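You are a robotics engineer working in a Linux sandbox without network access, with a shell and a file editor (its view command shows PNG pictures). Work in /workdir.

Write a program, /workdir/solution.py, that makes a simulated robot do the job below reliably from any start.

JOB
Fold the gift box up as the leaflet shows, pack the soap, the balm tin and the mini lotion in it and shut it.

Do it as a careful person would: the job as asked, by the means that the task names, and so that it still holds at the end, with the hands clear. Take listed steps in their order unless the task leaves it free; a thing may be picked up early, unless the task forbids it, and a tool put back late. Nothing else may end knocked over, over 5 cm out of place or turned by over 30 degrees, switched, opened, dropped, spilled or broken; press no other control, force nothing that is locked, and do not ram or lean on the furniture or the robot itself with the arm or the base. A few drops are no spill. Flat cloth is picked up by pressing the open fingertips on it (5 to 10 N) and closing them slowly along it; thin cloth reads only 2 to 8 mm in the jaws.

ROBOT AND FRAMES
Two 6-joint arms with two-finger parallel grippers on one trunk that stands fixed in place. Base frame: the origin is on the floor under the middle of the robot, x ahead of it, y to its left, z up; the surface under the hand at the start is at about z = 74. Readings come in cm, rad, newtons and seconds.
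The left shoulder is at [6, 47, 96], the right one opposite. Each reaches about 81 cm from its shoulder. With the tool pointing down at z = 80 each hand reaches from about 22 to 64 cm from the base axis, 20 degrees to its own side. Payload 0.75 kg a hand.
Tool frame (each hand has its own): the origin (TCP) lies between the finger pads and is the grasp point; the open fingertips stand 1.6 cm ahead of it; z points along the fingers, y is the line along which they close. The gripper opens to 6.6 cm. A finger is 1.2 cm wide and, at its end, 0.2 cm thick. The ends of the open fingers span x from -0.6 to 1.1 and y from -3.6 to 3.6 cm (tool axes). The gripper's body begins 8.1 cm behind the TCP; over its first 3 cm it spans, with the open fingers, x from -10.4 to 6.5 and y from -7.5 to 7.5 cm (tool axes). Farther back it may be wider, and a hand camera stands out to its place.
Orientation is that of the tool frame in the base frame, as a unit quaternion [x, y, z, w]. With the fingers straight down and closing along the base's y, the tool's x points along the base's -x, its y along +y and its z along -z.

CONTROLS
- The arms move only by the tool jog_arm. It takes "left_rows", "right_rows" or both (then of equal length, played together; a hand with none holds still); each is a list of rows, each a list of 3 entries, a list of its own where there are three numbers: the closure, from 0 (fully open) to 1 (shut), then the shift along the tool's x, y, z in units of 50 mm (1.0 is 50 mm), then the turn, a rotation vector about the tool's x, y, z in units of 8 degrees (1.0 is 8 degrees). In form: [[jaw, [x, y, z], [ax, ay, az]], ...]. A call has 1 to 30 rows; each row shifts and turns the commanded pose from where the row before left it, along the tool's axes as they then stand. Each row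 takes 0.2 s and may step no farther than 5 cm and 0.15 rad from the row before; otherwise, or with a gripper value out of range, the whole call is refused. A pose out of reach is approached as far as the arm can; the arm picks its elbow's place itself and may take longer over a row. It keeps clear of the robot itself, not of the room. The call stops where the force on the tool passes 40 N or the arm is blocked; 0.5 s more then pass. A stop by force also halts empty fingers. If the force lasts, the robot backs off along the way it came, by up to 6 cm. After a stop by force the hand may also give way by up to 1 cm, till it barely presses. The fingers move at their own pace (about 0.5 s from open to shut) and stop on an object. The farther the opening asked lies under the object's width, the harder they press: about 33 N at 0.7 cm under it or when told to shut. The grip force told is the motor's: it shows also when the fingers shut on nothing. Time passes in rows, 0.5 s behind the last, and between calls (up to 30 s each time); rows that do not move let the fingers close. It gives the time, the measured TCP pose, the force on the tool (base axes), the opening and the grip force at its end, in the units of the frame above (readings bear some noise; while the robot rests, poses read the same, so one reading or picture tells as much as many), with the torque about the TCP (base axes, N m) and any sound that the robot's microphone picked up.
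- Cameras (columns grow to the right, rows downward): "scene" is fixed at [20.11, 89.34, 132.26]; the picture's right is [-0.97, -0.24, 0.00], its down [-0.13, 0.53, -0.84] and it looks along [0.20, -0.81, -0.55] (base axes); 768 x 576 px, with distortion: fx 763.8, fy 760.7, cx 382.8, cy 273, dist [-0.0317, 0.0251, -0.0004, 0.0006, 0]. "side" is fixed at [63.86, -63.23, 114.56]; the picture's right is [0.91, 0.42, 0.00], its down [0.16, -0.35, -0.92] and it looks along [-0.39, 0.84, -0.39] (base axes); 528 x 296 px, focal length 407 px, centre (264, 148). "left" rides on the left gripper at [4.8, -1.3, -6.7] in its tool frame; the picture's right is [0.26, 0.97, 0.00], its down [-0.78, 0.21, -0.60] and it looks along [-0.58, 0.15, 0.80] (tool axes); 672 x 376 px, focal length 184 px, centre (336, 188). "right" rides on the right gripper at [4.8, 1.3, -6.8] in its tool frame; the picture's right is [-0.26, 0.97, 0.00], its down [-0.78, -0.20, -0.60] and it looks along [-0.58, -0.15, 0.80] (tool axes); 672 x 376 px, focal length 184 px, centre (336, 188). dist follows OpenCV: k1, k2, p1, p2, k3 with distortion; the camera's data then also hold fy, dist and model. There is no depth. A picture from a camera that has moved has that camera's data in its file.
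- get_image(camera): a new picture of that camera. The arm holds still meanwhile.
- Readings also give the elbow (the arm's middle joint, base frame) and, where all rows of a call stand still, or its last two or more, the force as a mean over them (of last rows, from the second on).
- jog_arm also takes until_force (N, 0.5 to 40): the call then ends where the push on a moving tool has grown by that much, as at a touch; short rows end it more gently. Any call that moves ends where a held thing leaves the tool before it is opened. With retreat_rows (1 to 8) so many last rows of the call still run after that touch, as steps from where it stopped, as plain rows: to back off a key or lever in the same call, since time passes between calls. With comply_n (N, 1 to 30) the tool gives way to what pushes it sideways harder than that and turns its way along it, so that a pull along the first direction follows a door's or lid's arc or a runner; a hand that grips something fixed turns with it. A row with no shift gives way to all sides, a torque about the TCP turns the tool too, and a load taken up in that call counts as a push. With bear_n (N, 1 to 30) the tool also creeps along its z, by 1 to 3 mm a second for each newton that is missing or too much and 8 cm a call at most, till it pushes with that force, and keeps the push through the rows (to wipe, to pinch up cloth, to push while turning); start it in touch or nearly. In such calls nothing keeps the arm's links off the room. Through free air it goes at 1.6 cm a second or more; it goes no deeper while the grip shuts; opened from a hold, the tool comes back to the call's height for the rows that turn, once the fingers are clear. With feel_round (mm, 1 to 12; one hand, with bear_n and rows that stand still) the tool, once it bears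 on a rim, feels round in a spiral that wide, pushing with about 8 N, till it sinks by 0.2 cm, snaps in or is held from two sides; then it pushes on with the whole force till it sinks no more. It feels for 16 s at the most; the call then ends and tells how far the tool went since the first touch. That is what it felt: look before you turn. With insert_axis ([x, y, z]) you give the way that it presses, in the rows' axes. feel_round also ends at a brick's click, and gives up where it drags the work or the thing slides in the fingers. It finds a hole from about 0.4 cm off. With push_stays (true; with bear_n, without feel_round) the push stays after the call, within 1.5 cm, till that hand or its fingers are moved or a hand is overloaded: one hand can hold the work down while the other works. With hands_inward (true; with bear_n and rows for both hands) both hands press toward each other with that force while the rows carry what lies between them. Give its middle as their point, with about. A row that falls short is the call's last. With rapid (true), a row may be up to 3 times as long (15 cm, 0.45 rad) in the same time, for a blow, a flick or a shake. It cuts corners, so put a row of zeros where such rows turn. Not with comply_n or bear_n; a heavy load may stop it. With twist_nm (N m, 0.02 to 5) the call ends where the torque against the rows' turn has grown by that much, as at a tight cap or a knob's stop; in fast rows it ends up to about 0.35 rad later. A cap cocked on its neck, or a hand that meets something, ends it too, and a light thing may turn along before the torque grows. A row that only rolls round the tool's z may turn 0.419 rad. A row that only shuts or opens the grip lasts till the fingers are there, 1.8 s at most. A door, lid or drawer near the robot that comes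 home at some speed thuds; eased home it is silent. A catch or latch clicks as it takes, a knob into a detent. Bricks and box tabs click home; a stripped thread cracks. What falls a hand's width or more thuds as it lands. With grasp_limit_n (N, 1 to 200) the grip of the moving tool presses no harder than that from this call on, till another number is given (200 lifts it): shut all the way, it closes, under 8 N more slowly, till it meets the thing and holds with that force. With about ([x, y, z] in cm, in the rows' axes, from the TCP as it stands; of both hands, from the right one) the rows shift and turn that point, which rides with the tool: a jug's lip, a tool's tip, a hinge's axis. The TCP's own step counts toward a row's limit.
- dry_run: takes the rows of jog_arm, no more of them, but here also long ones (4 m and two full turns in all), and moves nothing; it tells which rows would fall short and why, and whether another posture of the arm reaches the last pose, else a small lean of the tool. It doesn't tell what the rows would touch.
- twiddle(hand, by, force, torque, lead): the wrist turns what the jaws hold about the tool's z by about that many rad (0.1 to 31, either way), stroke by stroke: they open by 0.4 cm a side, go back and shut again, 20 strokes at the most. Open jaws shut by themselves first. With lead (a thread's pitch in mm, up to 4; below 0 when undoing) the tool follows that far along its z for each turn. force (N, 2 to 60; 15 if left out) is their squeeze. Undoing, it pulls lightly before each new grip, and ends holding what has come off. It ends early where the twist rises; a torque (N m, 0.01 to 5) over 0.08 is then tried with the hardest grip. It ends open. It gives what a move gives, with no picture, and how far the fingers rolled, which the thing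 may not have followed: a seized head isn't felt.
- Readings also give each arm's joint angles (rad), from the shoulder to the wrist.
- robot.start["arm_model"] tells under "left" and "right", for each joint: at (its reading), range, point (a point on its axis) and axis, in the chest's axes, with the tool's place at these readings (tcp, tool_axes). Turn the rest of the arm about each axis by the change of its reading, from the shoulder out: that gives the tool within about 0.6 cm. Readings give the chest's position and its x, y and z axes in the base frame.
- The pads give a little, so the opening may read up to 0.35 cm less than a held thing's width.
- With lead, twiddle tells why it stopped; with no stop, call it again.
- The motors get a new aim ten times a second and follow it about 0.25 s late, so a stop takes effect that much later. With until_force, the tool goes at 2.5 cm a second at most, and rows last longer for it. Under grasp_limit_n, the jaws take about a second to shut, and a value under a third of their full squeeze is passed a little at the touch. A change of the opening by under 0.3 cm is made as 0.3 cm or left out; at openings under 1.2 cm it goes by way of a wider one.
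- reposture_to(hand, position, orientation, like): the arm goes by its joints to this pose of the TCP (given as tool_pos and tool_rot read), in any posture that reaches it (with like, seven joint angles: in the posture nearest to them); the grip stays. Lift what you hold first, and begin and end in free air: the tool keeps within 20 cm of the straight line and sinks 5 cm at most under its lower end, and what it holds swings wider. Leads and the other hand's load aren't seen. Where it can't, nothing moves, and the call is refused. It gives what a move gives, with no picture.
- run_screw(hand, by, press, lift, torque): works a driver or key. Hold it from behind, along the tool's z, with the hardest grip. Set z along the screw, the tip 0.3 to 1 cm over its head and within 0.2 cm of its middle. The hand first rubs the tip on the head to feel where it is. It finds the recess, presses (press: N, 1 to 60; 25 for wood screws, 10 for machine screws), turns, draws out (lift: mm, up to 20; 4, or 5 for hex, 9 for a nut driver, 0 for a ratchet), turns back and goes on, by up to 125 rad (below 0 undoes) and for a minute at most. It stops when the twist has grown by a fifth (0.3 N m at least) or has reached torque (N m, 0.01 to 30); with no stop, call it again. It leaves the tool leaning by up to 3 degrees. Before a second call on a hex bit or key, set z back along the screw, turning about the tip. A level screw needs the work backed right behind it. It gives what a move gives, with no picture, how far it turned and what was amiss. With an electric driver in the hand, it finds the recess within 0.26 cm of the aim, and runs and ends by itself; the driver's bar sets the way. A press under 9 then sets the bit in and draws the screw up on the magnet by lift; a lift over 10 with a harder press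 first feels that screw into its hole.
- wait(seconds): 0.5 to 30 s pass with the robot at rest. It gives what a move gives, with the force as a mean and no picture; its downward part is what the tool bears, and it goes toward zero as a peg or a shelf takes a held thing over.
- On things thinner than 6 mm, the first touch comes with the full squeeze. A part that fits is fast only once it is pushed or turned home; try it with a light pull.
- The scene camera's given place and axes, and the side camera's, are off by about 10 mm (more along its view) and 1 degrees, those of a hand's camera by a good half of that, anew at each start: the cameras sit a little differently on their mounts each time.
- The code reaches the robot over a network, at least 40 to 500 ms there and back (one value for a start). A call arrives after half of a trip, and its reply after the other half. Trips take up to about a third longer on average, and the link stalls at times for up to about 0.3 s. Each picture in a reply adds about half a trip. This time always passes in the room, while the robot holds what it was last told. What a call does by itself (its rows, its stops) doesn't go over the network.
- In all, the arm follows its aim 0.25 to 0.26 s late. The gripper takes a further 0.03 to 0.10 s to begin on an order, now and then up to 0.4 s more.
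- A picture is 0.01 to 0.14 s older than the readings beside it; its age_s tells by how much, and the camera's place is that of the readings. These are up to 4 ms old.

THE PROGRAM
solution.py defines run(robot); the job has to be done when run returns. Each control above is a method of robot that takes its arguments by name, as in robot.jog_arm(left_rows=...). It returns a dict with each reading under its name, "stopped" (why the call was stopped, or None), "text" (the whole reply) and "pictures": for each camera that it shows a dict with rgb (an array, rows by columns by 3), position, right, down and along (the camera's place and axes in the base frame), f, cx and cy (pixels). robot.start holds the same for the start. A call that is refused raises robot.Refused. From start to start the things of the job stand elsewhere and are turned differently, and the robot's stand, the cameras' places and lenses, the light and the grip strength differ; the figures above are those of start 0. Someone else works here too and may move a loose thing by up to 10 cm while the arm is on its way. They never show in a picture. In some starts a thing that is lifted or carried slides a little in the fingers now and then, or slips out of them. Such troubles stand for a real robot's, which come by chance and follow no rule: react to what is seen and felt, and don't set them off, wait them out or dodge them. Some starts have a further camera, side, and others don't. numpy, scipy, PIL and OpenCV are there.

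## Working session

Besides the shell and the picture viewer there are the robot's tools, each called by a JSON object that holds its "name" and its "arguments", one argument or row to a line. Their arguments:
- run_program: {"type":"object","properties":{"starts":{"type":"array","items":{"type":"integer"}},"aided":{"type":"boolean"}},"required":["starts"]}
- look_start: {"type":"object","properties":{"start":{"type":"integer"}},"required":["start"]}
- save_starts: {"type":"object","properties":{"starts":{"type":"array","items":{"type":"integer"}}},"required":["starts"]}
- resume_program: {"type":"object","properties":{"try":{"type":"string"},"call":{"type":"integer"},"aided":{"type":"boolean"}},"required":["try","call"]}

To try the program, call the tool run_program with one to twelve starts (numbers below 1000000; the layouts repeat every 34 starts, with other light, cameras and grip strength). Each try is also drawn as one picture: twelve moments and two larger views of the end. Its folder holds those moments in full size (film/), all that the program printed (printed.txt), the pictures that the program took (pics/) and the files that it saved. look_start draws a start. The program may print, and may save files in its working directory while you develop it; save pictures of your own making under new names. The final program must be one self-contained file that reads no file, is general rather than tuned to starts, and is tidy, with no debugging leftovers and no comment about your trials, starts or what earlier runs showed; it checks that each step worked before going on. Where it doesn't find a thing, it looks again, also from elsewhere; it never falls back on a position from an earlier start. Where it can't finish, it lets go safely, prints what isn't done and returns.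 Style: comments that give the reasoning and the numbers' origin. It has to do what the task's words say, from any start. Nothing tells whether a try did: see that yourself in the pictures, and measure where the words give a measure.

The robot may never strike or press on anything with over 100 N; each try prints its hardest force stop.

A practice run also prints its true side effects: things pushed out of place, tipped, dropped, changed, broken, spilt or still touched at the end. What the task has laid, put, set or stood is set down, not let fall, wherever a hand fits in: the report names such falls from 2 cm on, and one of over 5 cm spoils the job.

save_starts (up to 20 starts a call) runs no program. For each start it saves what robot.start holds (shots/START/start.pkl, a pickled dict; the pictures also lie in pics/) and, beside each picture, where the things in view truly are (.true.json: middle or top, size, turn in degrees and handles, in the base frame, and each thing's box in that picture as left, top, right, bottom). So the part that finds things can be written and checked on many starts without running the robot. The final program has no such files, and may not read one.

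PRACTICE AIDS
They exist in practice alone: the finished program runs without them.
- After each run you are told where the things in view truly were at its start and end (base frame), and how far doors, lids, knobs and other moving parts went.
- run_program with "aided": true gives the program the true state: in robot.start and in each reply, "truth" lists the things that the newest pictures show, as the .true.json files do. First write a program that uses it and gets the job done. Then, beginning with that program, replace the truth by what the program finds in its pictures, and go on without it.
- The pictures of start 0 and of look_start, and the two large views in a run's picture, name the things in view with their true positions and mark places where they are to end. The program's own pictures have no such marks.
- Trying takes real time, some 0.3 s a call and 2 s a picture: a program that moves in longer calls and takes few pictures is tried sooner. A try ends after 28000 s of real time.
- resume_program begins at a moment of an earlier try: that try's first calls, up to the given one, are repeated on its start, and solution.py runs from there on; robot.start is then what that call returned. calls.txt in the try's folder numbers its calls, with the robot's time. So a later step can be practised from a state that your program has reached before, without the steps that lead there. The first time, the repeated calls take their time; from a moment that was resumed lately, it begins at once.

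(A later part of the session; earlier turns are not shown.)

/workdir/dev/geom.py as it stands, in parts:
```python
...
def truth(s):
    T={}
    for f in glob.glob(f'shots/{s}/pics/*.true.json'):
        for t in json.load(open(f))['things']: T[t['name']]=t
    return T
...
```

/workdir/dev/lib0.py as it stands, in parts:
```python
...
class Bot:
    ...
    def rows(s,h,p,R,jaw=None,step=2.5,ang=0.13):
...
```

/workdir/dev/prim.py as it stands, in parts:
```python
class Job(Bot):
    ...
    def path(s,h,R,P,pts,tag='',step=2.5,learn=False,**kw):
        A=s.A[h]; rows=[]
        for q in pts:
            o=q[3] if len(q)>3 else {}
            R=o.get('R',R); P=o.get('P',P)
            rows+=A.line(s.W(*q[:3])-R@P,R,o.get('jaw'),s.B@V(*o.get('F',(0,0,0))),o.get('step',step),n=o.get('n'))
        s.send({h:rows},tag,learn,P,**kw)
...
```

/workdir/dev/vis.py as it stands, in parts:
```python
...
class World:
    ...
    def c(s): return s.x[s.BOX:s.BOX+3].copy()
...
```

```bash
cd /workdir; python3 -c "
import pickle
s=pickle.load(open('shots/33/start.pkl','rb'))
for h in('left','right'):
    m=s['arm_model'][h]
    print(h,[(j['range']) for j in m['joints']] if 'joints' in m else m)
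"; cat dev/p2.py; cat dev/sim.py
```

```text
left {'at': [0.9252, 0.38415, 0.0, 1.25786, 0.00192, 1.52245, 0.91944], 'range': [[-3.05433, 3.05433], [-1.81514, 1.22173], [0.0, 0.0], [0.03491, 3.10669], [-3.05433, 3.05433], [-1.8326, 2.19911], [-3.05433, 3.05433]], 'point': [[6.0, 47.0, -4.8], [6.0, 47.0, 0.0], [6.0, 47.0, 0.0], [16.09, 33.61, 25.58], [28.09, 17.68, 24.16], [34.09, 9.71, 23.45], [33.93, 9.89, 12.98]], 'axis': [[0.0, 0.0, -1.0], [0.7987, 0.6017, 0.0], [0.0, 0.0, 0.0], [0.7987, 0.6017, 0.0], [-0.6002, 0.7967, 0.0711], [0.7986, 0.6018, -0.0019], [0.0152, -0.0171, 0.9997]], 'slides': [False, False, False, False, False, False, False], 'tcp': [33.8, 10.05, 3.48], 'tool_axes': [[-0.9999, 0.0047, 0.0145], [0.0049, 0.9998, 0.017], [-0.0144, 0.0171, -0.9998]]}
right {'at': [0.88767, 0.18745, 0.0, 1.37445, 0.00157, 1.60082, 0.88279], 'range': [[-3.05433, 3.05433], [-1.81514, 1.22173], [0.0, 0.0], [0.03491, 3.10669], [-3.05433, 3.05433], [-1.8326, 2.19911], [-3.05433, 3.05433]], 'point': [[6.0, -47.0, -4.81], [6.0, -47.0, 0.0], [6.0, -47.0, 0.0], [13.22, -38.12, 28.36], [25.84, -22.61, 28.54], [32.16, -14.86, 28.63], [32.0, -15.02, 18.16]], 'axis': [[0.0, 0.0, 1.0], [-0.7757, 0.6312, 0.0], [0.0, 0.0, 0.0], [-0.7757, 0.6312, 0.0], [0.6311, 0.7756, 0.0089], [-0.7757, 0.6311, 0.0015], [-0.0145, -0.0155, -0.9998]], 'slides': [False, False, False, False, False, False, False], 'tcp': [31.87, -15.16, 8.66], 'tool_axes': [[-0.9999, -0.0041, 0.0138], [-0.0043, 0.9999, -0.0154], [-0.0137, -0.0155, -0.9998]]}
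class Job(Bot):
    def drag(s,x,y,yaw,F=7):
        pts={s.L:V(0,12,.27),s.R:min([V(-11,-9,.27),V(-6,-14.5,.27)],key=lambda q:np.linalg.norm(s.c+s.B@q-SH['right']))}
        for A,q in pts.items():
            R=s.toward(A,q); s.over(A,q+EZ*.8,R,corner(R),1)
        for A,q in pts.items(): s.to(A,q,F=(0,0,-F))
        s.go('press')
        c0,y0=s.c.copy(),s.T['gift box']['yaw']; c1=V(x,y,74); n=int(max(np.linalg.norm(c1-c0),abs(yaw-y0)/5))+1
        for i in range(1,n+1):
            s.c=c0+(c1-c0)*i/n; s.B=rz(y0+(yaw-y0)*i/n)
            for A,q in pts.items(): s.to(A,q,s.toward(A,q),F=(0,0,-F),n=1)
        s.go('drag')
        for A,q in pts.items(): s.to(A,q+EZ*2)
        s.go('off'); s.box()
    def butt(s,A,R,o,u,L,F=8,gap=.7):
        """set the fingertip on the table and slide it till it butts the card's edge"""
        d=(s.c+s.B@(o+u*L)-SH[A.h])@s.B; d[2]=0; D=np.linalg.norm(d); v=np.cross(EZ,d)/D; k=-v@u
        if D>45: v,k=-u,1
        q=o+u*L-v*gap/k
        s.over(A,q+EZ*.7,R,corner(R,u),0,z=2.5 if np.linalg.norm(s.at(A)-q)<8 else 9)
        s.to(A,q-EZ*.1,F=-EZ*4); s.go(); q=s.now(A); way=(q-o)@u-L
        if D>45:
            s.to(A,q-u*way,F=-u*4-EZ*4,step=.3); s.to(A,q-u*way,F=-u*F-EZ*(4.5 if d@u<0 else 2))
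        else:
            A.rebase(); A.play[:]=0; A.force=-EZ*2.; q0=A.qd.copy()
            for i in range(1,5): A.aim(q0+V((way+.45)/k/D*i/4,0,0,0,0,0))
            s.go('swing'); A.rebase(); A.play[:]=0; A.force=s.B@(-u*F-EZ*2); A.aim(A.qd)
        s.go('butt'); A.rebase(); h=s.now(A)-u*L
        def arc(a,r,fr,fn,**k): s.to(A,h+u*r*cosd(a)+EZ*(r*sind(a)+.14*(1-cosd(a))),F=u*(-fr*cosd(a)-fn*sind(a))+EZ*(-fr*sind(a)+fn*cosd(a)),**k)
        return h,arc
    def lift(s,A,R,o,u,L,need,top=35):
        for i in range(5):
            h,arc=s.butt(A,R,o,u,L)
            for a in np.linspace(0,top,5)[1:]: arc(a,L-.05,7,need(a)/L,n=1)
            s.go('lift'); held=np.linalg.norm(s.now(A)-h)>L-.45
            if held: arc(top*.6,L,5,need(0)/L*.5)
            arc(top*.5,L+1.2,0,0); s.go('free'); s.box()
            if held: return
    def side(s,sg,R,y1,y2):
        L=4.8; need=lambda a:.355*(.45*a+14); A=s.L; u=EX*sg; o=V(sg*8.65,y2,0)
        s.lift(A,R,V(sg*8.65,y1,0),u,L,need)
        def arc(a,r,fr,fn,dz=0,**k): s.to(A,o+u*r*cosd(a)+EZ*(r*sind(a)+.14*(1-cosd(a))+dz),F=u*(-fr*cosd(a)-fn*sind(a))+EZ*(-fr*sind(a)+fn*cosd(a)),**k)
        s.to(A,o+u*(L+.9)+EZ*.1); s.go()
        arc(1,L-.5,2,0)
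        for a,r in((10,4.3),(20,4.1),(30,3.9),(40,3.7),(55,3.6),(68,3.6)): arc(a,r,3*(a<35),need(a)/4.5)
        s.go('scoop')
        arc(80,3.6,0,need(80)/4,jaw=.55,P=corner(R,u,3),n=3)
        for a in range(92,141,12): arc(a,3.7,0,need(a)/3.9)
        s.go('over')
        for a in range(125,60,-15): arc(a,4,0,max(0,(a-70)/10))
        arc(62,6.4,0,0); s.go('rest')
    def ear(s,A,sg,e,R,gap=1.2):
        r=3.8; z=3.4; hx,hy=9.6,6.57; P=V(.25,0,.3)
        s.over(A,(sg*13.5,e*(hy+r),z),R,P,1)
        for a in range(0,121,15): s.to(A,(sg*(hx-r*sind(a)),e*(hy+r*cosd(a)),z))
        s.go('ear120')
        s.to(A,(sg*(hx-2.8),e*(hy-3),z)); s.to(A,(sg*(hx-gap),e*(hy-3.6),z),step=1); s.go('press')
        s.to(A,(sg*(hx-3.6),e*(hy-2.8),z)); s.to(A,(sg*(hx-4.4),e*(hy-.5),z+.5)); s.to(A,(sg*(hx-4.4),e*(hy+1.5),z+2)); s.to(A,(sg*(hx-4.4),e*(hy+1.5),9)); s.go('rest')
    def front_up(s):
        A=s.R; L=10; u=-EY; o=V(0,-6.9,0); R=lean(0,-35,x=-EX)
        for i in range(5):
            h,arc=s.butt(A,R,o,u,L,F=6)
            for a in (5,10,15): arc(a,L-.05,5,1,n=1)
            s.go('lift'); held=np.linalg.norm(s.now(A)-h)>L-.4
            arc(12,L,2,0); arc(9,L+1.2,0,0); s.go('free'); s.box()
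            if held: break
        need=lambda a:.46*(.45*a+14)
        def arc(a,r,fr,fn,**k): s.to(A,o+u*r*cosd(a)+EZ*(r*sind(a)+.14*(1-cosd(a))),F=u*(-fr*cosd(a)-fn*sind(a))+EZ*(-fr*sind(a)+fn*cosd(a)),**k)
        s.to(A,o+u*(L+.8)+EZ*.05,F=-EZ); s.go()
        for a,r in((1,9.3),(6,8),(15,6.5),(30,5),(50,4.2),(70,3.8),(85,3.8),(98,3.8)): arc(a,r,0,need(a)/r*(a>20))
        s.go('up')
        arc(70,3.8,0,3); arc(40,4.5,0,0); arc(22,11.5,0,0); arc(40,13,0,0); s.go('rest')
    def shift(s,A,x,y):
        q=s.at(A); c0=s.c.copy(); c1=V(x,y,74); n=int(np.linalg.norm(c1-c0)/1.5)+1
        s.to(A,q,F=-EZ*7)
        for i in range(1,n+1): s.c=c0+(c1-c0)*i/n; s.to(A,q,F=-EZ*7+unit(c1-c0)@s.B*3,n=1)
        s.to(A,q,F=-EZ*7); s.to(A,q,F=-EZ*20); s.go('shift'); s.box()
    def roll(s,X=0):
        A=s.R
        def key(Y,z,lam,w,gam,fy=0,fz=0,**k):
            y=V(0,cosd(lam),sind(lam)); R=framey(-(cosd(gam)*V(0,-sind(lam),cosd(lam))-sind(gam)*EX),y)
            return dict(q=(X,Y,z),R=R,P=corner(R,EY,max(w,.9)),F=(0,fy,fz),jaw=1-w/6.6,**k)
        k=key(-15.5,5,45,0,0); s.over(A,k['q'],k['R'],k['P'],1,z=11)
        for k in((-12.3,6.1,45,0,0),(-9.8,7.6,45,4,0,2,1),(-6.8,8.3,48,6,0,3,0)): s.to(A,**key(*k))
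        s.go('K2')
        for i,k in enumerate(((-4.4,7.6,48,5.6,0,3,-3),(-3.3,5.7,40,5,5,1,-6),(-3.9,3.4,22,3.4,18,1,-6),(-5.2,2.3,8,1.9,28,0,-3),(-6.1,2,0,0,30,0,0))):
            s.to(A,**key(*k,n=4)); s.go(f'K{i+3}')
"""My own stand-in for the robot and the card, built from measured numbers. usage: Sim(start).  """
import sys,os,math,pickle,numpy as np,mujoco,cv2
from scipy.spatial.transform import Rotation as Rot
V=lambda *a:np.array(a,float)
exec(open('/workdir/dev/kin.py').read())
HALF=V(.0028,.013,.007,.0045,.003,.0055); STIFF=V(88,250,220,50,80,15)
def sag(q): return V(0,-.023-.028*(math.sin(q[1]+A1)-.6),-.0065,0,-.003,0)
T=.135
def mir(p): return p+[(-x,y) for x,y in p[::-1]]
PAN={'base':(None,None,None,0,mir([(8.65,-6.9),(8.65,6.9)]))}
for n,g in(('right',1),('left',-1)):
    m=lambda p:[(g*x,y) for x,y in p]
    PAN[n+' side']=('base',(g*8.65,0),(0,-g),13.1,m([(8.65,-6.57),(13.41,-6.57),(13.41,6.57),(8.65,6.57)]))
    PAN[n+' front ear']=(n+' side',(g*11,-6.57),(-1,0),4.4,m([(8.9,-6.57),(13.25,-6.57),(13.2,-10.7),(12.3,-12.4),(8.9,-12.4)]))
    PAN[n+' back ear']=(n+' side',(g*11,6.57),(1,0),4.4,m([(8.9,6.57),(13.25,6.57),(13.1,10),(12,11.95),(8.9,11.95)]))
PAN['front wall']=('base',(0,-6.9),(-1,0),17,mir([(8.6,-6.9),(8.6,-11.72)]))
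PAN['wall top']=('front wall',(0,-11.72),(-1,0),17,mir([(8.4,-11.72),(8.4,-12.4)]))
PAN['inner wall']=('wall top',(0,-12.4),(-1,0),16.6,mir([(8.3,-12.4),(8.0,-16.9)]))
PAN['back wall']=('base',(0,6.9),(1,0),17,mir([(8.5,6.9),(8.5,11.71)]))
PAN['lid']=('back wall',(0,11.71),(1,0),16.3,mir([(8.17,11.71),(8.17,24.5)]))
for n,g in(('right',1),('left',-1)):
    PAN[n+' lid wing']=('lid',(g*8.17,18),(0,-g),11.7,[(g*x,y) for x,y in[(8.17,12.36),(9.3,12.7),(10.2,13.55),(11.17,14.88),(12.1,16.7),(12.1,22.27),(8.17,23.65)]])
PAN['lid flap']=('lid',(0,24.5),(1,0),14.8,mir([(7.66,24.5),(6.46,28.34)]))
S=lambda v:' '.join(f'{x:.6f}' for x in np.ravel(v))
ITEMS={'soap':(7.5,4.8,2.2),'balm tin':(4.9,4.9,2.0),'mini lotion':(3.8,10.1,2.2)}
def xml(mu=(1.0,.45)):
    meshes=[]
    def mesh(n,P): meshes.append(f'<mesh name="{n}" vertex="{S(np.array(P)/100)}"/>')
    def body(n):
        par,o,ax,ln,poly=PAN[n]; mesh(n,[(x,y,z) for x,y in poly for z in(-T,T)])
        j='<freejoint name="base"/>' if par is None else f'<joint name="{n}" pos="{S(V(*o,0)/100)}" axis="{ax[0]} {ax[1]} 0" stiffness="{.0155*ln}" damping="{.0155*ln*.02}" frictionloss="{.0155*ln*.07}" armature="2e-5" solreffriction=".004 1" solimpfriction=".99 .999 .001"/>'
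        return f'<body name="{n}">{j}<geom name="{n}" type="mesh" mesh="{n}" density="200" friction="{mu[1]}"/>'+''.join(body(k) for k in PAN if PAN[k][0]==n)+'</body>'
    for g in(-1,1): mesh(f'f{g}',[(.25+sx*(.6+.315*h),g*y,1.6-h) for h in(0,7.3) for sx in(-1,1) for y in(.105*h,.2+.424*h)])
    def arm(h):
        J=lambda i,ax:f'<joint name="{h}{i}" axis="{ax}" frictionloss="{HALF[i]*STIFF[i]}" damping="{STIFF[i]*.08}" armature="{STIFF[i]*.001}" solreffriction=".004 1" solimpfriction=".99 .999 .001"/><inertial pos="0 0 0" mass=".2" diaginertia=".001 .001 .001"/>'
        bx=lambda n,x0,x1,y,h0,h1:f'<geom name="{h} {n}" type="box" pos="{(x0+x1)/200} 0 {(1.6-(h0+h1)/2)/100}" size="{(x1-x0)/200} {y/100} {(h1-h0)/200}" mass=".01"/>'
        fing=''.join(f'<body gravcomp="1"><joint name="{h}f{g}" type="slide" axis="0 {g} 0" damping="150" armature="1" range="0 .033"/><geom name="{h} finger{g}" type="mesh" mesh="f{g}" mass=".02" friction="{mu[0]}"/></body>' for g in(-1,1))
        q=Rot.from_matrix(R0).as_quat()
        return (f'<body gravcomp="1" pos="{S(SH[h]/100)}">{J(0,"0 0 1")}<body gravcomp="1">{J(1,"0 1 0")}<body gravcomp="1" pos=".06 0 .3" euler="0 -90 0">{J(2,"0 1 0")}<body gravcomp="1" pos=".3 0 0">{J(3,"1 0 0")}<body gravcomp="1">{J(4,"0 1 0")}<body gravcomp="1">{J(5,"1 0 0")}'
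          f'<body gravcomp="1" name="{h} tool" pos="{L3/100} 0 0" quat="{q[3]} {S(q[:3])}">{bx("rail",-3,3.5,7.6,9.7,13)}{bx("cam",4.8,6.5,2.2,8.2,10.5)}{bx("block",-11,-6,2.2,11.2,16)}{fing}'+'</body>'*7)
    items=''.join(f'<body name="{n}"><freejoint name="{n}"/><geom name="{n}" mass=".06" friction=".5" '+(f'type="cylinder" size="{d[0]/200} {d[2]/200}"' if 'tin' in n else f'type="box" size="{S(V(*d)/200)}"')+'/></body>' for n,d in ITEMS.items())
    w=body('base')+arm('left')+arm('right')+items
    act=''.join(f'<position name="{h}{i}" joint="{h}{i}" kp="{STIFF[i]}"/>' for h in('left','right') for i in range(6))+''.join(f'<position joint="{h}f{g}" kp="9400" forcerange="-33 33"/>' for h in('left','right') for g in(-1,1))
    eq=''.join(f'<joint joint1="{h}f1" joint2="{h}f-1" solref=".004 1"/>' for h in('left','right'))
    return f'<mujoco><option timestep=".002" integrator="implicitfast" cone="elliptic" impratio="10"><flag multiccd="enable"/></option><default><geom solref=".004 1" solimp=".99 .999 .001"/></default><asset>{"".join(meshes)}</asset><worldbody><geom name="table" type="plane" pos="0 0 .74" size="2 2 1" friction="{mu[1]}"/>{w}</worldbody><actuator>{act}</actuator><equality>{eq}</equality></mujoco>'
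class Sim:
    def __init__(s,pose=(40,21,-5),folds={},err=0,seed=0,mu=(1.0,.45),items=None):
        s.m=m=mujoco.MjModel.from_xml_string(xml(mu)); s.d=d=mujoco.MjData(m); rng=np.random.default_rng(seed)
        d.qpos[:7]=[pose[0]/100,pose[1]/100,.74+T/100,math.cos(math.radians(pose[2]/2)),0,0,math.sin(math.radians(pose[2]/2))]
        s.H=[n for n in PAN if n!='base']; s.hi=np.array([m.joint(n).qposadr[0] for n in s.H])
        for n,v in folds.items():
            now,mx=v if isinstance(v,tuple) else (.55*v-5.5,v); i=m.joint(n).qposadr[0]; d.qpos[i]=math.radians(now); m.qpos_spring[i]=math.radians(max(0,.55*mx-10))
        for k,n in enumerate(ITEMS):
            x,y,a=items[n] if items else (41+9*k,-20,100 if k<2 else 10); i=m.joint(n).qposadr[0]; d.qpos[i:i+7]=[x/100,y/100,.7428+ITEMS[n][2]/200,math.cos(math.radians(a/2)),0,0,math.sin(math.radians(a/2))]
        s.A={}
        for k,h in enumerate(('left','right')):
            q=ik(h,V(35,25 if k==0 else -15,99),np.diag([-1.,1,-1])); i=m.joint(h+'0').qposadr[0]; d.qpos[i:i+6]=q; d.qpos[i+6:i+8]=.033
            s.A[h]=dict(i=i,k=k,qc=q+sag(q),aim=q+sag(q),jaw=0.,off=rng.normal(0,err,3))
            m.body_pos[m.joint(h+'0').bodyid[0]]+=s.A[h]['off']/100
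        s.latched=False; s.film=[]; s.hits={}; s.run(.4); s.start=s.reply(); s.rec=False
    def run(s,t,goal=None):
        m,d=s.m,s.d; n=int(round(t/.02)); a0={h:A['qc'].copy() for h,A in s.A.items()}
        for i in range(1,n+1):
            for h,A in s.A.items():
                if goal and h in goal: A['qc']=a0[h]+(goal[h]-a0[h])*i/n
                A['aim']+=(A['qc']-A['aim'])*.15; d.ctrl[6*A['k']:6*A['k']+6]=A['aim']-sag(d.qpos[A['i']:A['i']+6]); d.ctrl[12+2*A['k']:14+2*A['k']]=.033*(1-A['jaw'])-(.004 if A['jaw']>=1 else 0)
            mujoco.mj_step(m,d,10); m.qpos_spring[s.hi]=np.maximum(m.qpos_spring[s.hi],.55*d.qpos[s.hi]-math.radians(10))
            if not s.latched and d.qpos[m.joint('front wall').qposadr[0]]>1.3:
                b=d.body('inner wall'); p=(b.xpos+b.xmat.reshape(3,3)@V(0,-.169,0)-d.body('base').xpos)@d.body('base').xmat.reshape(3,3)*100
                if p[1]<-6.0 and p[2]<.6: s.latch()
    def latch(s):
        s.latched=True
        for n in('front wall','wall top','inner wall'):
            j=s.m.joint(n); j.stiffness[:]=6; j.damping[:]=.05; s.m.qpos_spring[j.qposadr[0]]=math.pi/2
    def reply(s,text=''):
        d=s.d; r={'t':round(d.time,1),'stopped':None,'text':text+('click' if s.latched and not getattr(s,'told',0) else '')}; s.told=s.latched
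        for h,A in s.A.items():
            q=d.qpos[A['i']:A['i']+6].copy(); p,R,J=fk(h,q,True); u=q*SG[h]; J[:3]/=100
            r.update({h+'_joint angles':[u[0],u[1],0,*u[2:]],h+'_tool_pos':p,h+'_tool_rot':Rot.from_matrix(R).as_quat(),h+'_gripper_width':100*d.qpos[A['i']+6:A['i']+8].sum(),h+'_contact_force':-np.linalg.solve(J.T,d.actuator_force[6*A['k']:6*A['k']+6])[:3]})
        def pose(n,name):
            b=d.body(n); R=b.xmat.reshape(3,3); return dict(name=name,centre=list(b.xpos*100),yaw=round(math.degrees(math.atan2(R[1,0],R[0,0])),1),tilt=round(math.degrees(math.acos(min(1,R[2,2])))))
        r['truth']=[pose('base','gift box')]+[pose(n,n) for n in ITEMS]+[dict(name='gift box '+n,now=math.degrees(d.qpos[i])) for n,i in zip(s.H,s.hi)]
        return r
    def contacts(s):
        out={}; f=np.zeros(6)
        for i,c in enumerate(s.d.contact):
            a,b=s.m.geom(c.geom1).name,s.m.geom(c.geom2).name; mujoco.mj_contactForce(s.m,s.d,i,f); out[a+'/'+b]=out.get(a+'/'+b,0)+f[0]
        return ' '.join(f'{k}:{v:.0f}' for k,v in out.items() if v>.9 and k.count('finger')<2 and not(k.startswith('table/') and k[6:] in PAN))
    def jog_arm(s,left_rows=None,right_rows=None,**kw):
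        rows={h:r for h,r in(('left',left_rows),('right',right_rows)) if r}
        for i in range(len(next(iter(rows.values())))):
            goal={}
            for h,r in rows.items():
                A=s.A[h]; p,R=fk(h,A['qc']); A['jaw']=r[i][0]; q=ik(h,p+R@V(*r[i][1])*5,R@Rot.from_rotvec(V(*r[i][2])*math.radians(8)).as_matrix(),A['qc'])
                if q is None: return s.reply(h+' hand out of reach')
                goal[h]=q
            s.run(.2,goal)
        s.run(.7); return s.reply()
    def wait(s,seconds): s.run(seconds); return s.reply()
    def get_image(s,camera): return dict(pictures={camera:None},truth=s.reply()['truth'])
    def draw(s,az,el,label='',size=(400,330),scale=13,at=(0,0,5)):
        m,d=s.m,s.d; b=d.body('base'); B=b.xmat.reshape(3,3); yaw=math.atan2(B[1,0],B[0,0]); B=Rz(yaw); a,e=math.radians(az),math.radians(el)
        fw=-V(math.cos(e)*math.cos(a),math.cos(e)*math.sin(a),math.sin(e)); rt=V(-math.sin(a),math.cos(a),0); M=np.column_stack([rt,np.cross(fw,rt),fw]); im=np.full((size[1],size[0],3),255,np.uint8); L=[]
        px=lambda P:(((P-V(b.xpos[0],b.xpos[1],.74))*100@B-at)@M)
        for g in range(1,m.ngeom):
            if m.geom_type[g]==7: k=m.geom_dataid[g]; P=m.mesh_vert[m.mesh_vertadr[k]:m.mesh_vertadr[k]+m.mesh_vertnum[k]]
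            else: z=m.geom_size[g] if m.geom_type[g]==6 else m.geom_size[g][[0,0,1]]; P=np.array([[x,y,w] for x in(-1,1) for y in(-1,1) for w in(-1,1)])*z
            Q=px(d.geom_xpos[g]+P@d.geom_xmat[g].reshape(3,3).T); n=m.geom(g).name
            L.append((Q[:,2].mean(),Q,((60,60,220) if 'ear' not in n and 'wing' not in n else (0,150,255)) if n in PAN else (0,160,0) if n in ITEMS else (200,120,40) if n.startswith('left') else (110,110,110)))
        for _,Q,c in sorted(L,key=lambda t:-t[0]):
            h=cv2.convexHull(((Q[:,:2]*scale+V(*size)/2)*8).astype(np.int32)); o=im.copy(); cv2.fillConvexPoly(o,h,c,cv2.LINE_AA,3); im=cv2.addWeighted(im,.65,o,.35,0); cv2.polylines(im,[h],True,c,1,cv2.LINE_AA,3)
        cv2.putText(im,label,(3,14),0,.5,(0,0,0),1); return im
def folds(**k):
    names={''.join(w[0] for w in n.replace('left','near').replace('right','far').replace('lid wing','wing').replace('lid flap','flap').split()):n for n in PAN if n!='base'}; names['fw']='front wall'; names['gw']='right lid wing'
    return {names[a]:v for a,v in k.items()}
def play(sim,src=None,shots=(),view=((0,0),),cols=4,quiet=False,**dk):
    M={}; exec((src or open('/workdir/solution.py').read()).replace("open('log.txt','w')","open('/tmp/simlog.txt','w')"),M); ims=[]; old=M['Bot'].show
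    def show(b,arms,tag):
        old(b,arms,tag); c=sim.contacts()
        if c: M['log']('      ',c.replace('left f','Lf').replace('right f','Rf').replace('Lfront','near front').replace('Rfront','far front').replace('finger','F').replace('Lfinger','L').replace('left side','ns').replace('right side','fs'))
        if shots=='all' or tag in shots: ims.extend(sim.draw(*v,f'#{b.calls} {tag}',**dk) for v in view)
    def see(b,name=None,*a):
        b.upd(sim.reply()); t=b.T['gift box']; W=b.W; W.x[36:38]=t['centre'][:2]; W.x[41]=math.radians(t['yaw']); W.share=1; W.seen=np.full(15,20); W.tuning=False
        for k,n in enumerate(M['HINGES']): W.x[42+k]=b.T[n]['now']
        b.adopt(); return 200
    M['Bot'].show=show; M['Bot'].see=M['Bot'].survey=M['Bot'].restore=see
    try: res=M['run'](sim)
    except Exception as e:
        import traceback; res=None; M['log']('EXC',e,[f.name+':'+str(f.lineno) for f in traceback.extract_tb(e.__traceback__)][1:4])
    if not quiet: print(open('/tmp/simlog.txt').read(),end='')
    if ims:
        ims+=[ims[0]*0+255]*(-len(ims)%cols); cv2.imwrite('/workdir/pics/s.png',np.vstack([np.hstack(ims[i:i+cols]) for i in range(0,len(ims),cols)]))
    return res
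```

```bash
cd /workdir
cat dev/geom.py dev/a6.py dev/maps.py | cut -c1-220; ls pics | head -50
```

```text
import json,glob,pickle,numpy as np,cv2,collections
np.set_printoptions(precision=2,suppress=True)
def truth(s):
    T={}
    for f in glob.glob(f'shots/{s}/pics/*.true.json'):
        for t in json.load(open(f))['things']: T[t['name']]=t
    return T
def proj(c,P):
    d=P-c['position']; x=d@c['right']; y=d@c['down']; z=d@c['along']; x=x/z;y=y/z
    if 'dist' in c:
        k1,k2,p1,p2,k3=c['dist']; r=x*x+y*y; g=1+k1*r+k2*r*r+k3*r**3
        x,y=x*g+2*p1*x*y+p2*(r+2*x*x),y*g+p1*(r+2*y*y)+2*p2*x*y
    return np.stack([c['cx']+c['f']*x,c['cy']+c.get('fy',c['f'])*y],-1)
if __name__=='__main__':
  A=collections.defaultdict(list); ims={}
  for s in range(34):
    T=truth(s); b=T['gift box']; a=np.radians(b['yaw']); R=np.array([[np.cos(a),-np.sin(a),0],[np.sin(a),np.cos(a),0],[0,0,1]]); c=np.array(b['centre']); c[2]=74
    for n,t in T.items():
        if 'pivot' in t: A[n].append(np.r_[(np.array(t['pivot'])-c)@R,(np.array(t['centre'])-c)@R,np.array(t['axis'])@R,t['shut_open'], (np.array(t['handles'][0])-c)@R if 'handles' in t else []])
        if n=='leaflet': print(s,'leaflet in box frame',(np.array(t['centre'])-c)@R,t['yaw']-b['yaw'])
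    d=pickle.load(open(f'shots/{s}/start.pkl','rb')); cam=d['pictures']['scene']
    yy,xx=np.mgrid[32:-20:-0.04,-16:16:0.04]
    P=np.stack([xx,yy,0*xx+.25],-1)@R.T+c
    uv=proj(cam,P).astype(np.float32)
    ims[s]=cv2.remap(cam['rgb'][...,::-1].copy(),uv[...,0],uv[...,1],cv2.INTER_CUBIC)
  for n,v in A.items(): print(n,len(v),np.mean(v,0))
  red=lambda im:cv2.GaussianBlur(((im[...,2].astype(np.float32)-im[...,1])/(im.astype(np.float32).sum(2)+20)).clip(0,.25),(0,0),3)
  ref=red(ims[33]); Ws=[];out=[]
  for s in [33,0,3,7,9,11,15,19,21,22,26,27,28,30,24,13,4,17,31]:
    W=np.eye(3,dtype=np.float32)
    try: cc,W=cv2.findTransformECC(cv2.resize(ref,None,fx=.25,fy=.25),cv2.resize(red(ims[s]),None,fx=.25,fy=.25),W,cv2.MOTION_HOMOGRAPHY,(3,200,1e-6))
    except Exception as e: continue
    S=np.diag([4,4,1.]); W=S@W@np.linalg.inv(S)
    if cc>0.985: Ws.append(W/W[2,2]); out.append(cv2.warpPerspective(ims[s],W,(800,1300),flags=cv2.WARP_INVERSE_MAP+cv2.INTER_CUBIC))
  print(len(out)); m=np.mean(out,0).astype(np.uint8)
  m=cv2.warpPerspective(m,np.mean(Ws,0),(800,1300))
  m=np.clip(m*1.5,0,255).astype(np.uint8)
  for x in range(-15,16): cv2.line(m,(int((x+16)*25),0),(int((x+16)*25),20 if x%5 else 1300),(255,255,0),1)
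  for y in range(-19,32): cv2.line(m,(0,int((32-y)*25)),(20 if y%5 else 800,int((32-y)*25)),(255,255,0),1)
  cv2.imwrite('pics/blank.png',m)
import glob,sys
exec(open('dev/lib1.py').read().replace("open('log.txt','w')","None").replace('#KIN',open('dev/kin.py').read()))
np.set_printoptions(precision=1)
for f in sys.argv[1:]:
  D=pickle.load(open(f,'rb'))
  for hh in ('left',):
    E=[];T=[]
    for h,qc,qd,play,force,r,tag in D:
        if h!=hh: continue
        q=joints(h,r); pm,Rm,J=fk(h,q,True); J=J.copy();J[:3]/=100; tau=J.T@np.r_[r[h+'_contact_force'],r[h+'_wrist_torque']]
        E.append(qc-q);T.append(tau)
        if '009' in f: print(tag,q.round(2),((qc-q)*1000),tau)
    E=np.array(E);T=np.array(T)
    print([(round(-1/np.polyfit(T[:,j],E[:,j],1)[0]),round(-np.polyfit(E[:,j],T[:,j],1)[0]),round(np.corrcoef(E[:,j],T[:,j])[0,1],2)) for j in range(6)])
import sys; sys.path.insert(0,'dev')
from geom import *
tiles=[]
for s in range(34):
    d=pickle.load(open(f'shots/{s}/start.pkl','rb'))
    xx,yy=np.mgrid[85:5:-0.4,60:-45:-0.4]; P=np.stack([xx,yy,0*xx+74],-1); out=None
    for c in ('scene','left','right','side'):
        cam=d['pictures'][c]; uv=proj(cam,P).astype(np.float32); uv[((P-cam['position'])@cam['along'])<1]=-5
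        im=cv2.remap(cam['rgb'][...,::-1].copy(),uv[...,0],uv[...,1],cv2.INTER_LINEAR)
        if out is None: out=im
        else:
            f=out.astype(int); g=im.astype(int)
            m=((f.max(2)<75)&(f.max(2)-f.min(2)<16))&(g.max(2)-g.min(2)>16); out[m]=im[m]
    px=lambda x,y:(int((60-y)/.4),int((85-x)/.4))
    for x in range(10,85,10): cv2.line(out,px(x,60),px(x,-45),(90,90,90) if x!=30 else (255,255,255),1)
    cv2.line(out,px(5,0),px(85,0),(255,255,255),1)
    cv2.circle(out,px(6,47),int(60/.4),(255,200,0),1); cv2.circle(out,px(6,-47),int(60/.4),(0,200,255),1);cv2.circle(out,px(6,-47),int(72/.4),(0,200,255),1)
    cv2.putText(out,str(s),(3,18),0,.6,(0,255,255),2); tiles.append(out)
tiles+=[tiles[0]*0]*2
cv2.imwrite('pics/a.png',np.vstack([np.hstack(tiles[i:i+6]) for i in range(0,36,6)]))
a.png
blank.png
leaf.png
m0.png
m1.png
m2.png
s.png
v.png
```

```bash
cd /workdir; python3 dev/maps.py; python3 -c "
import json,glob
for f in sorted(glob.glob('shots/33/pics/*.true.json'))[:2]:
    for t in json.load(open(f))['things']:
        if 'gift' not in t['name']: print(t)
"
```

```text
{'name': 'soap', 'centre': [41.5, -20.7, 75.9], 'size': [7.5, 4.8, 2.2], 'yaw': 107.0, 'tilt': 0, 'foot_top_z': [74.8, 77.0], 'box': [77, 69, 159, 107]}
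{'name': 'balm tin', 'centre': [50.0, -18.1, 75.8], 'size': [4.9, 4.9, 2.0], 'yaw': 91.0, 'tilt': 0, 'foot_top_z': [74.8, 76.8], 'box': [134, 130, 173, 151]}
{'name': 'mini lotion', 'centre': [58.8, -17.5, 75.9], 'size': [3.8, 10.1, 2.2], 'yaw': -174.0, 'tilt': 0, 'foot_top_z': [74.7, 77.0]}
{'name': 'soap', 'centre': [41.5, -20.7, 75.9], 'size': [7.5, 4.8, 2.2], 'yaw': 107.0, 'tilt': 0, 'foot_top_z': [74.8, 77.0], 'box': [298, 117, 340, 155]}
{'name': 'balm tin', 'centre': [50.0, -18.1, 75.8], 'size': [4.9, 4.9, 2.0], 'yaw': 91.0, 'tilt': 0, 'foot_top_z': [74.8, 76.8], 'box': [330, 157, 351, 178]}
{'name': 'mini lotion', 'centre': [58.8, -17.5, 75.9], 'size': [3.8, 10.1, 2.2], 'yaw': -174.0, 'tilt': 0, 'foot_top_z': [74.7, 77.0], 'box': [330, 184, 370, 205]}
```

View /workdir/pics/a.png

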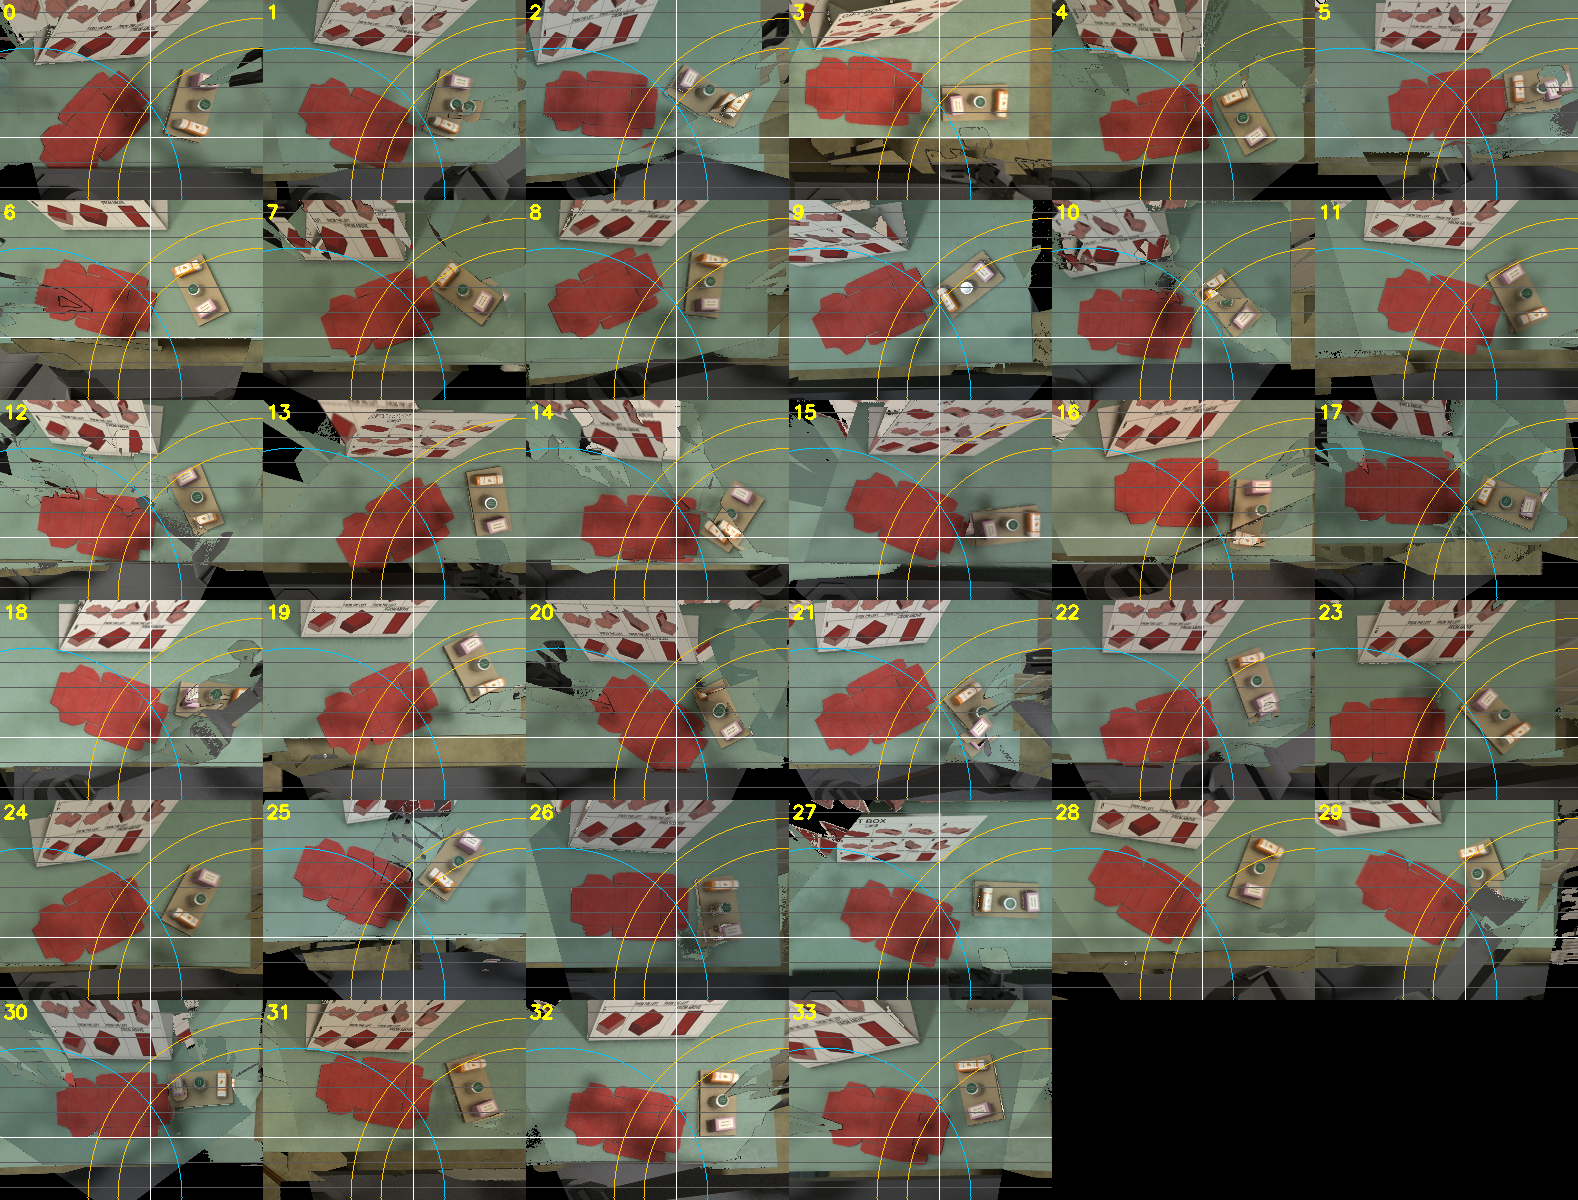

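```bash
cd /workdir; cat > dev/a7.py <<'EOF'
import sys; sys.path.insert(0,'dev')
from geom import *
from scipy.spatial import cKDTree
def board(T):
    a,b=np.array(T['soap']['centre'][:2]),np.array(T['mini lotion']['centre'][:2]); u=(b-a)/np.linalg.norm(b-a); v=np.array([-u[1],u[0]]); m=(a+b)/2
    return np.array([m+u*i+v*j for i in np.linspace(-12.8,12.8,27) for j in np.linspace(-7,7,15)])
blank=np.array([(x,-18.7) for x in np.linspace(-9,9,19)]+[(s*x,-13.5) for x in np.linspace(9,14,6) for s in(-1,1)]+[(s*9,y) for y in(-17,-15) for s in(-1,1)])
for s in range(34):
    T=truth(s)
    if 'soap' not in T or 'mini lotion' not in T: print(s,'?'); continue
    Bd=board(T); tr=cKDTree(Bd); c=T['gift box']['centre']; out=[]
    for x in(38,41):
      for yaw in(-20,-10,0,10):
        a=np.radians(yaw); R=np.array([[np.cos(a),-np.sin(a)],[np.sin(a),np.cos(a)]])
        y=30
        while y>8 and tr.query(blank@R.T+[x,y-.5])[0].min()>.7: y-=.5
        out.append(y)
    L=T.get('leaflet',{'centre':[0,0],'yaw':0})
    print(s,c[:2],T['gift box']['yaw'],'|',*out,'| leaf',L['centre'][:2],L['yaw'])
EOF
python3 dev/a7.py
```

```text
0 [37.6, 21.3] 46.0 | 18.0 17.5 18.5 19.5 17.0 17.0 18.5 18.5 | leaf [0, 0] 0
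1 [33.5, 15.8] -25.0 | 14.0 14.0 14.5 16.0 13.5 13.5 14.5 15.0 | leaf [0, 0] 0
2 [41.6, 24.6] -5.0 | 23.0 22.0 24.0 23.0 21.5 25.5 24.0 23.5 | leaf [0, 0] 0
3 [48.3, 24.7] -3.0 | 21.5 21.0 19.5 19.5 21.5 21.0 19.5 20.5 | leaf [0, 0] 0
4 [37.9, 12.8] 10.0 | 13.5 14.5 14.5 13.5 15.0 16.0 14.5 14.0 | leaf [0, 0] 0
5 [42.9, 4.1] 6.0 | 8.0 8.0 8.0 8.0 8.0 8.0 8.0 8.0 | leaf [0, 0] 0
6 [43.8, 16.8] -14.0 | 8.0 8.0 8.0 8.0 8.0 8.0 8.5 8.0 | leaf [0, 0] 0
7 [40.9, 7.1] 19.0 | 8.0 8.5 9.0 10.0 10.5 9.5 11.5 10.5 | leaf [0, 0] 0
8 [49.1, 22.2] 26.0 | 17.0 16.0 15.0 15.5 16.5 15.5 15.0 16.0 | leaf [0, 0] 0
9 [44.8, 22.3] 23.0 | 20.0 20.5 21.5 21.5 22.0 22.5 23.5 22.0 | leaf [0, 0] 0
10 [36.1, 21.7] -6.0 | 19.5 20.0 21.0 21.0 21.5 22.0 23.0 21.5 | leaf [68.0, 34.0] -79.0
11 [38.3, 6.4] -17.0 | 8.5 10.0 10.0 10.0 10.0 11.0 11.5 11.5 | leaf [0, 0] 0
12 [33.9, 14.7] -8.0 | 9.0 9.5 9.5 9.0 10.0 11.0 11.0 10.5 | leaf [0, 0] 0
13 [36.6, 3.8] 28.0 | 8.0 8.0 8.0 8.0 8.0 8.0 8.0 8.0 | leaf [0, 0] 0
14 [34.3, 4.9] -6.0 | 8.0 8.0 8.0 8.0 8.0 8.0 8.0 8.0 | leaf [0, 0] 0
15 [36.4, 10.1] -20.0 | 10.5 9.0 8.5 8.5 9.5 8.5 8.5 9.0 | leaf [0, 0] 0
16 [46.4, 6.4] 0.0 | 9.5 8.5 9.0 9.5 9.5 8.5 8.5 9.5 | leaf [0, 0] 0
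17 [50.4, 20.1] -1.0 | 15.0 19.0 17.5 17.0 19.5 18.0 17.5 17.5 | leaf [0, 0] 0
18 [42.4, 12.0] -19.0 | 12.5 12.0 11.0 11.0 12.5 11.0 11.0 11.5 | leaf [0, 0] 0
19 [42.4, 11.1] 23.0 | 8.0 8.0 8.0 8.0 8.0 8.0 8.0 8.0 | leaf [0, 0] 0
20 [32.6, 5.7] -36.0 | 10.5 11.5 12.0 11.0 12.0 13.0 13.0 11.5 | leaf [0, 0] 0
21 [43.9, 22.5] 27.0 | 19.5 22.0 21.5 20.5 22.0 22.5 21.5 21.0 | leaf [0, 0] 0
22 [33.9, 11.4] 14.0 | 8.0 8.0 8.0 8.0 8.0 8.0 8.0 8.0 | leaf [0, 0] 0
23 [33.5, 26.5] 2.0 | 23.5 25.0 24.0 23.0 26.0 24.5 24.0 23.5 | leaf [0, 0] 0
24 [40.3, 19.8] 27.0 | 18.0 17.0 17.0 17.0 17.0 16.5 17.0 18.0 | leaf [0, 0] 0
25 [48.7, 18.5] -21.0 | 12.5 14.5 14.5 16.5 16.5 15.0 18.5 17.0 | leaf [0, 0] 0
26 [43.5, 12.9] -2.0 | 12.5 12.0 11.5 11.0 13.0 12.5 12.0 11.5 | leaf [0, 0] 0
27 [34.6, 11.3] -19.0 | 9.5 8.5 8.0 8.0 9.0 8.0 8.0 8.0 | leaf [0, 0] 0
28 [44.5, 18.3] -31.0 | 10.0 8.5 11.5 10.0 9.0 12.5 11.5 11.0 | leaf [0, 0] 0
29 [42.0, 16.3] -28.0 | 15.5 16.0 16.5 15.5 17.0 17.5 17.5 17.0 | leaf [0, 0] 0
30 [44.5, 9.9] 2.0 | 10.5 12.5 11.5 11.0 13.5 13.0 12.0 11.5 | leaf [0, 0] 0
31 [48.2, 11.1] -11.0 | 8.0 8.0 8.0 8.0 8.0 8.0 8.0 8.0 | leaf [0, 0] 0
32 [34.1, 15.5] -11.0 | 14.0 13.5 12.5 13.5 14.5 13.5 12.5 13.5 | leaf [0, 0] 0
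33 [36.6, 10.9] -13.0 | 8.0 8.0 8.0 8.0 8.5 8.5 8.0 8.0 | leaf [0, 0] 0
```

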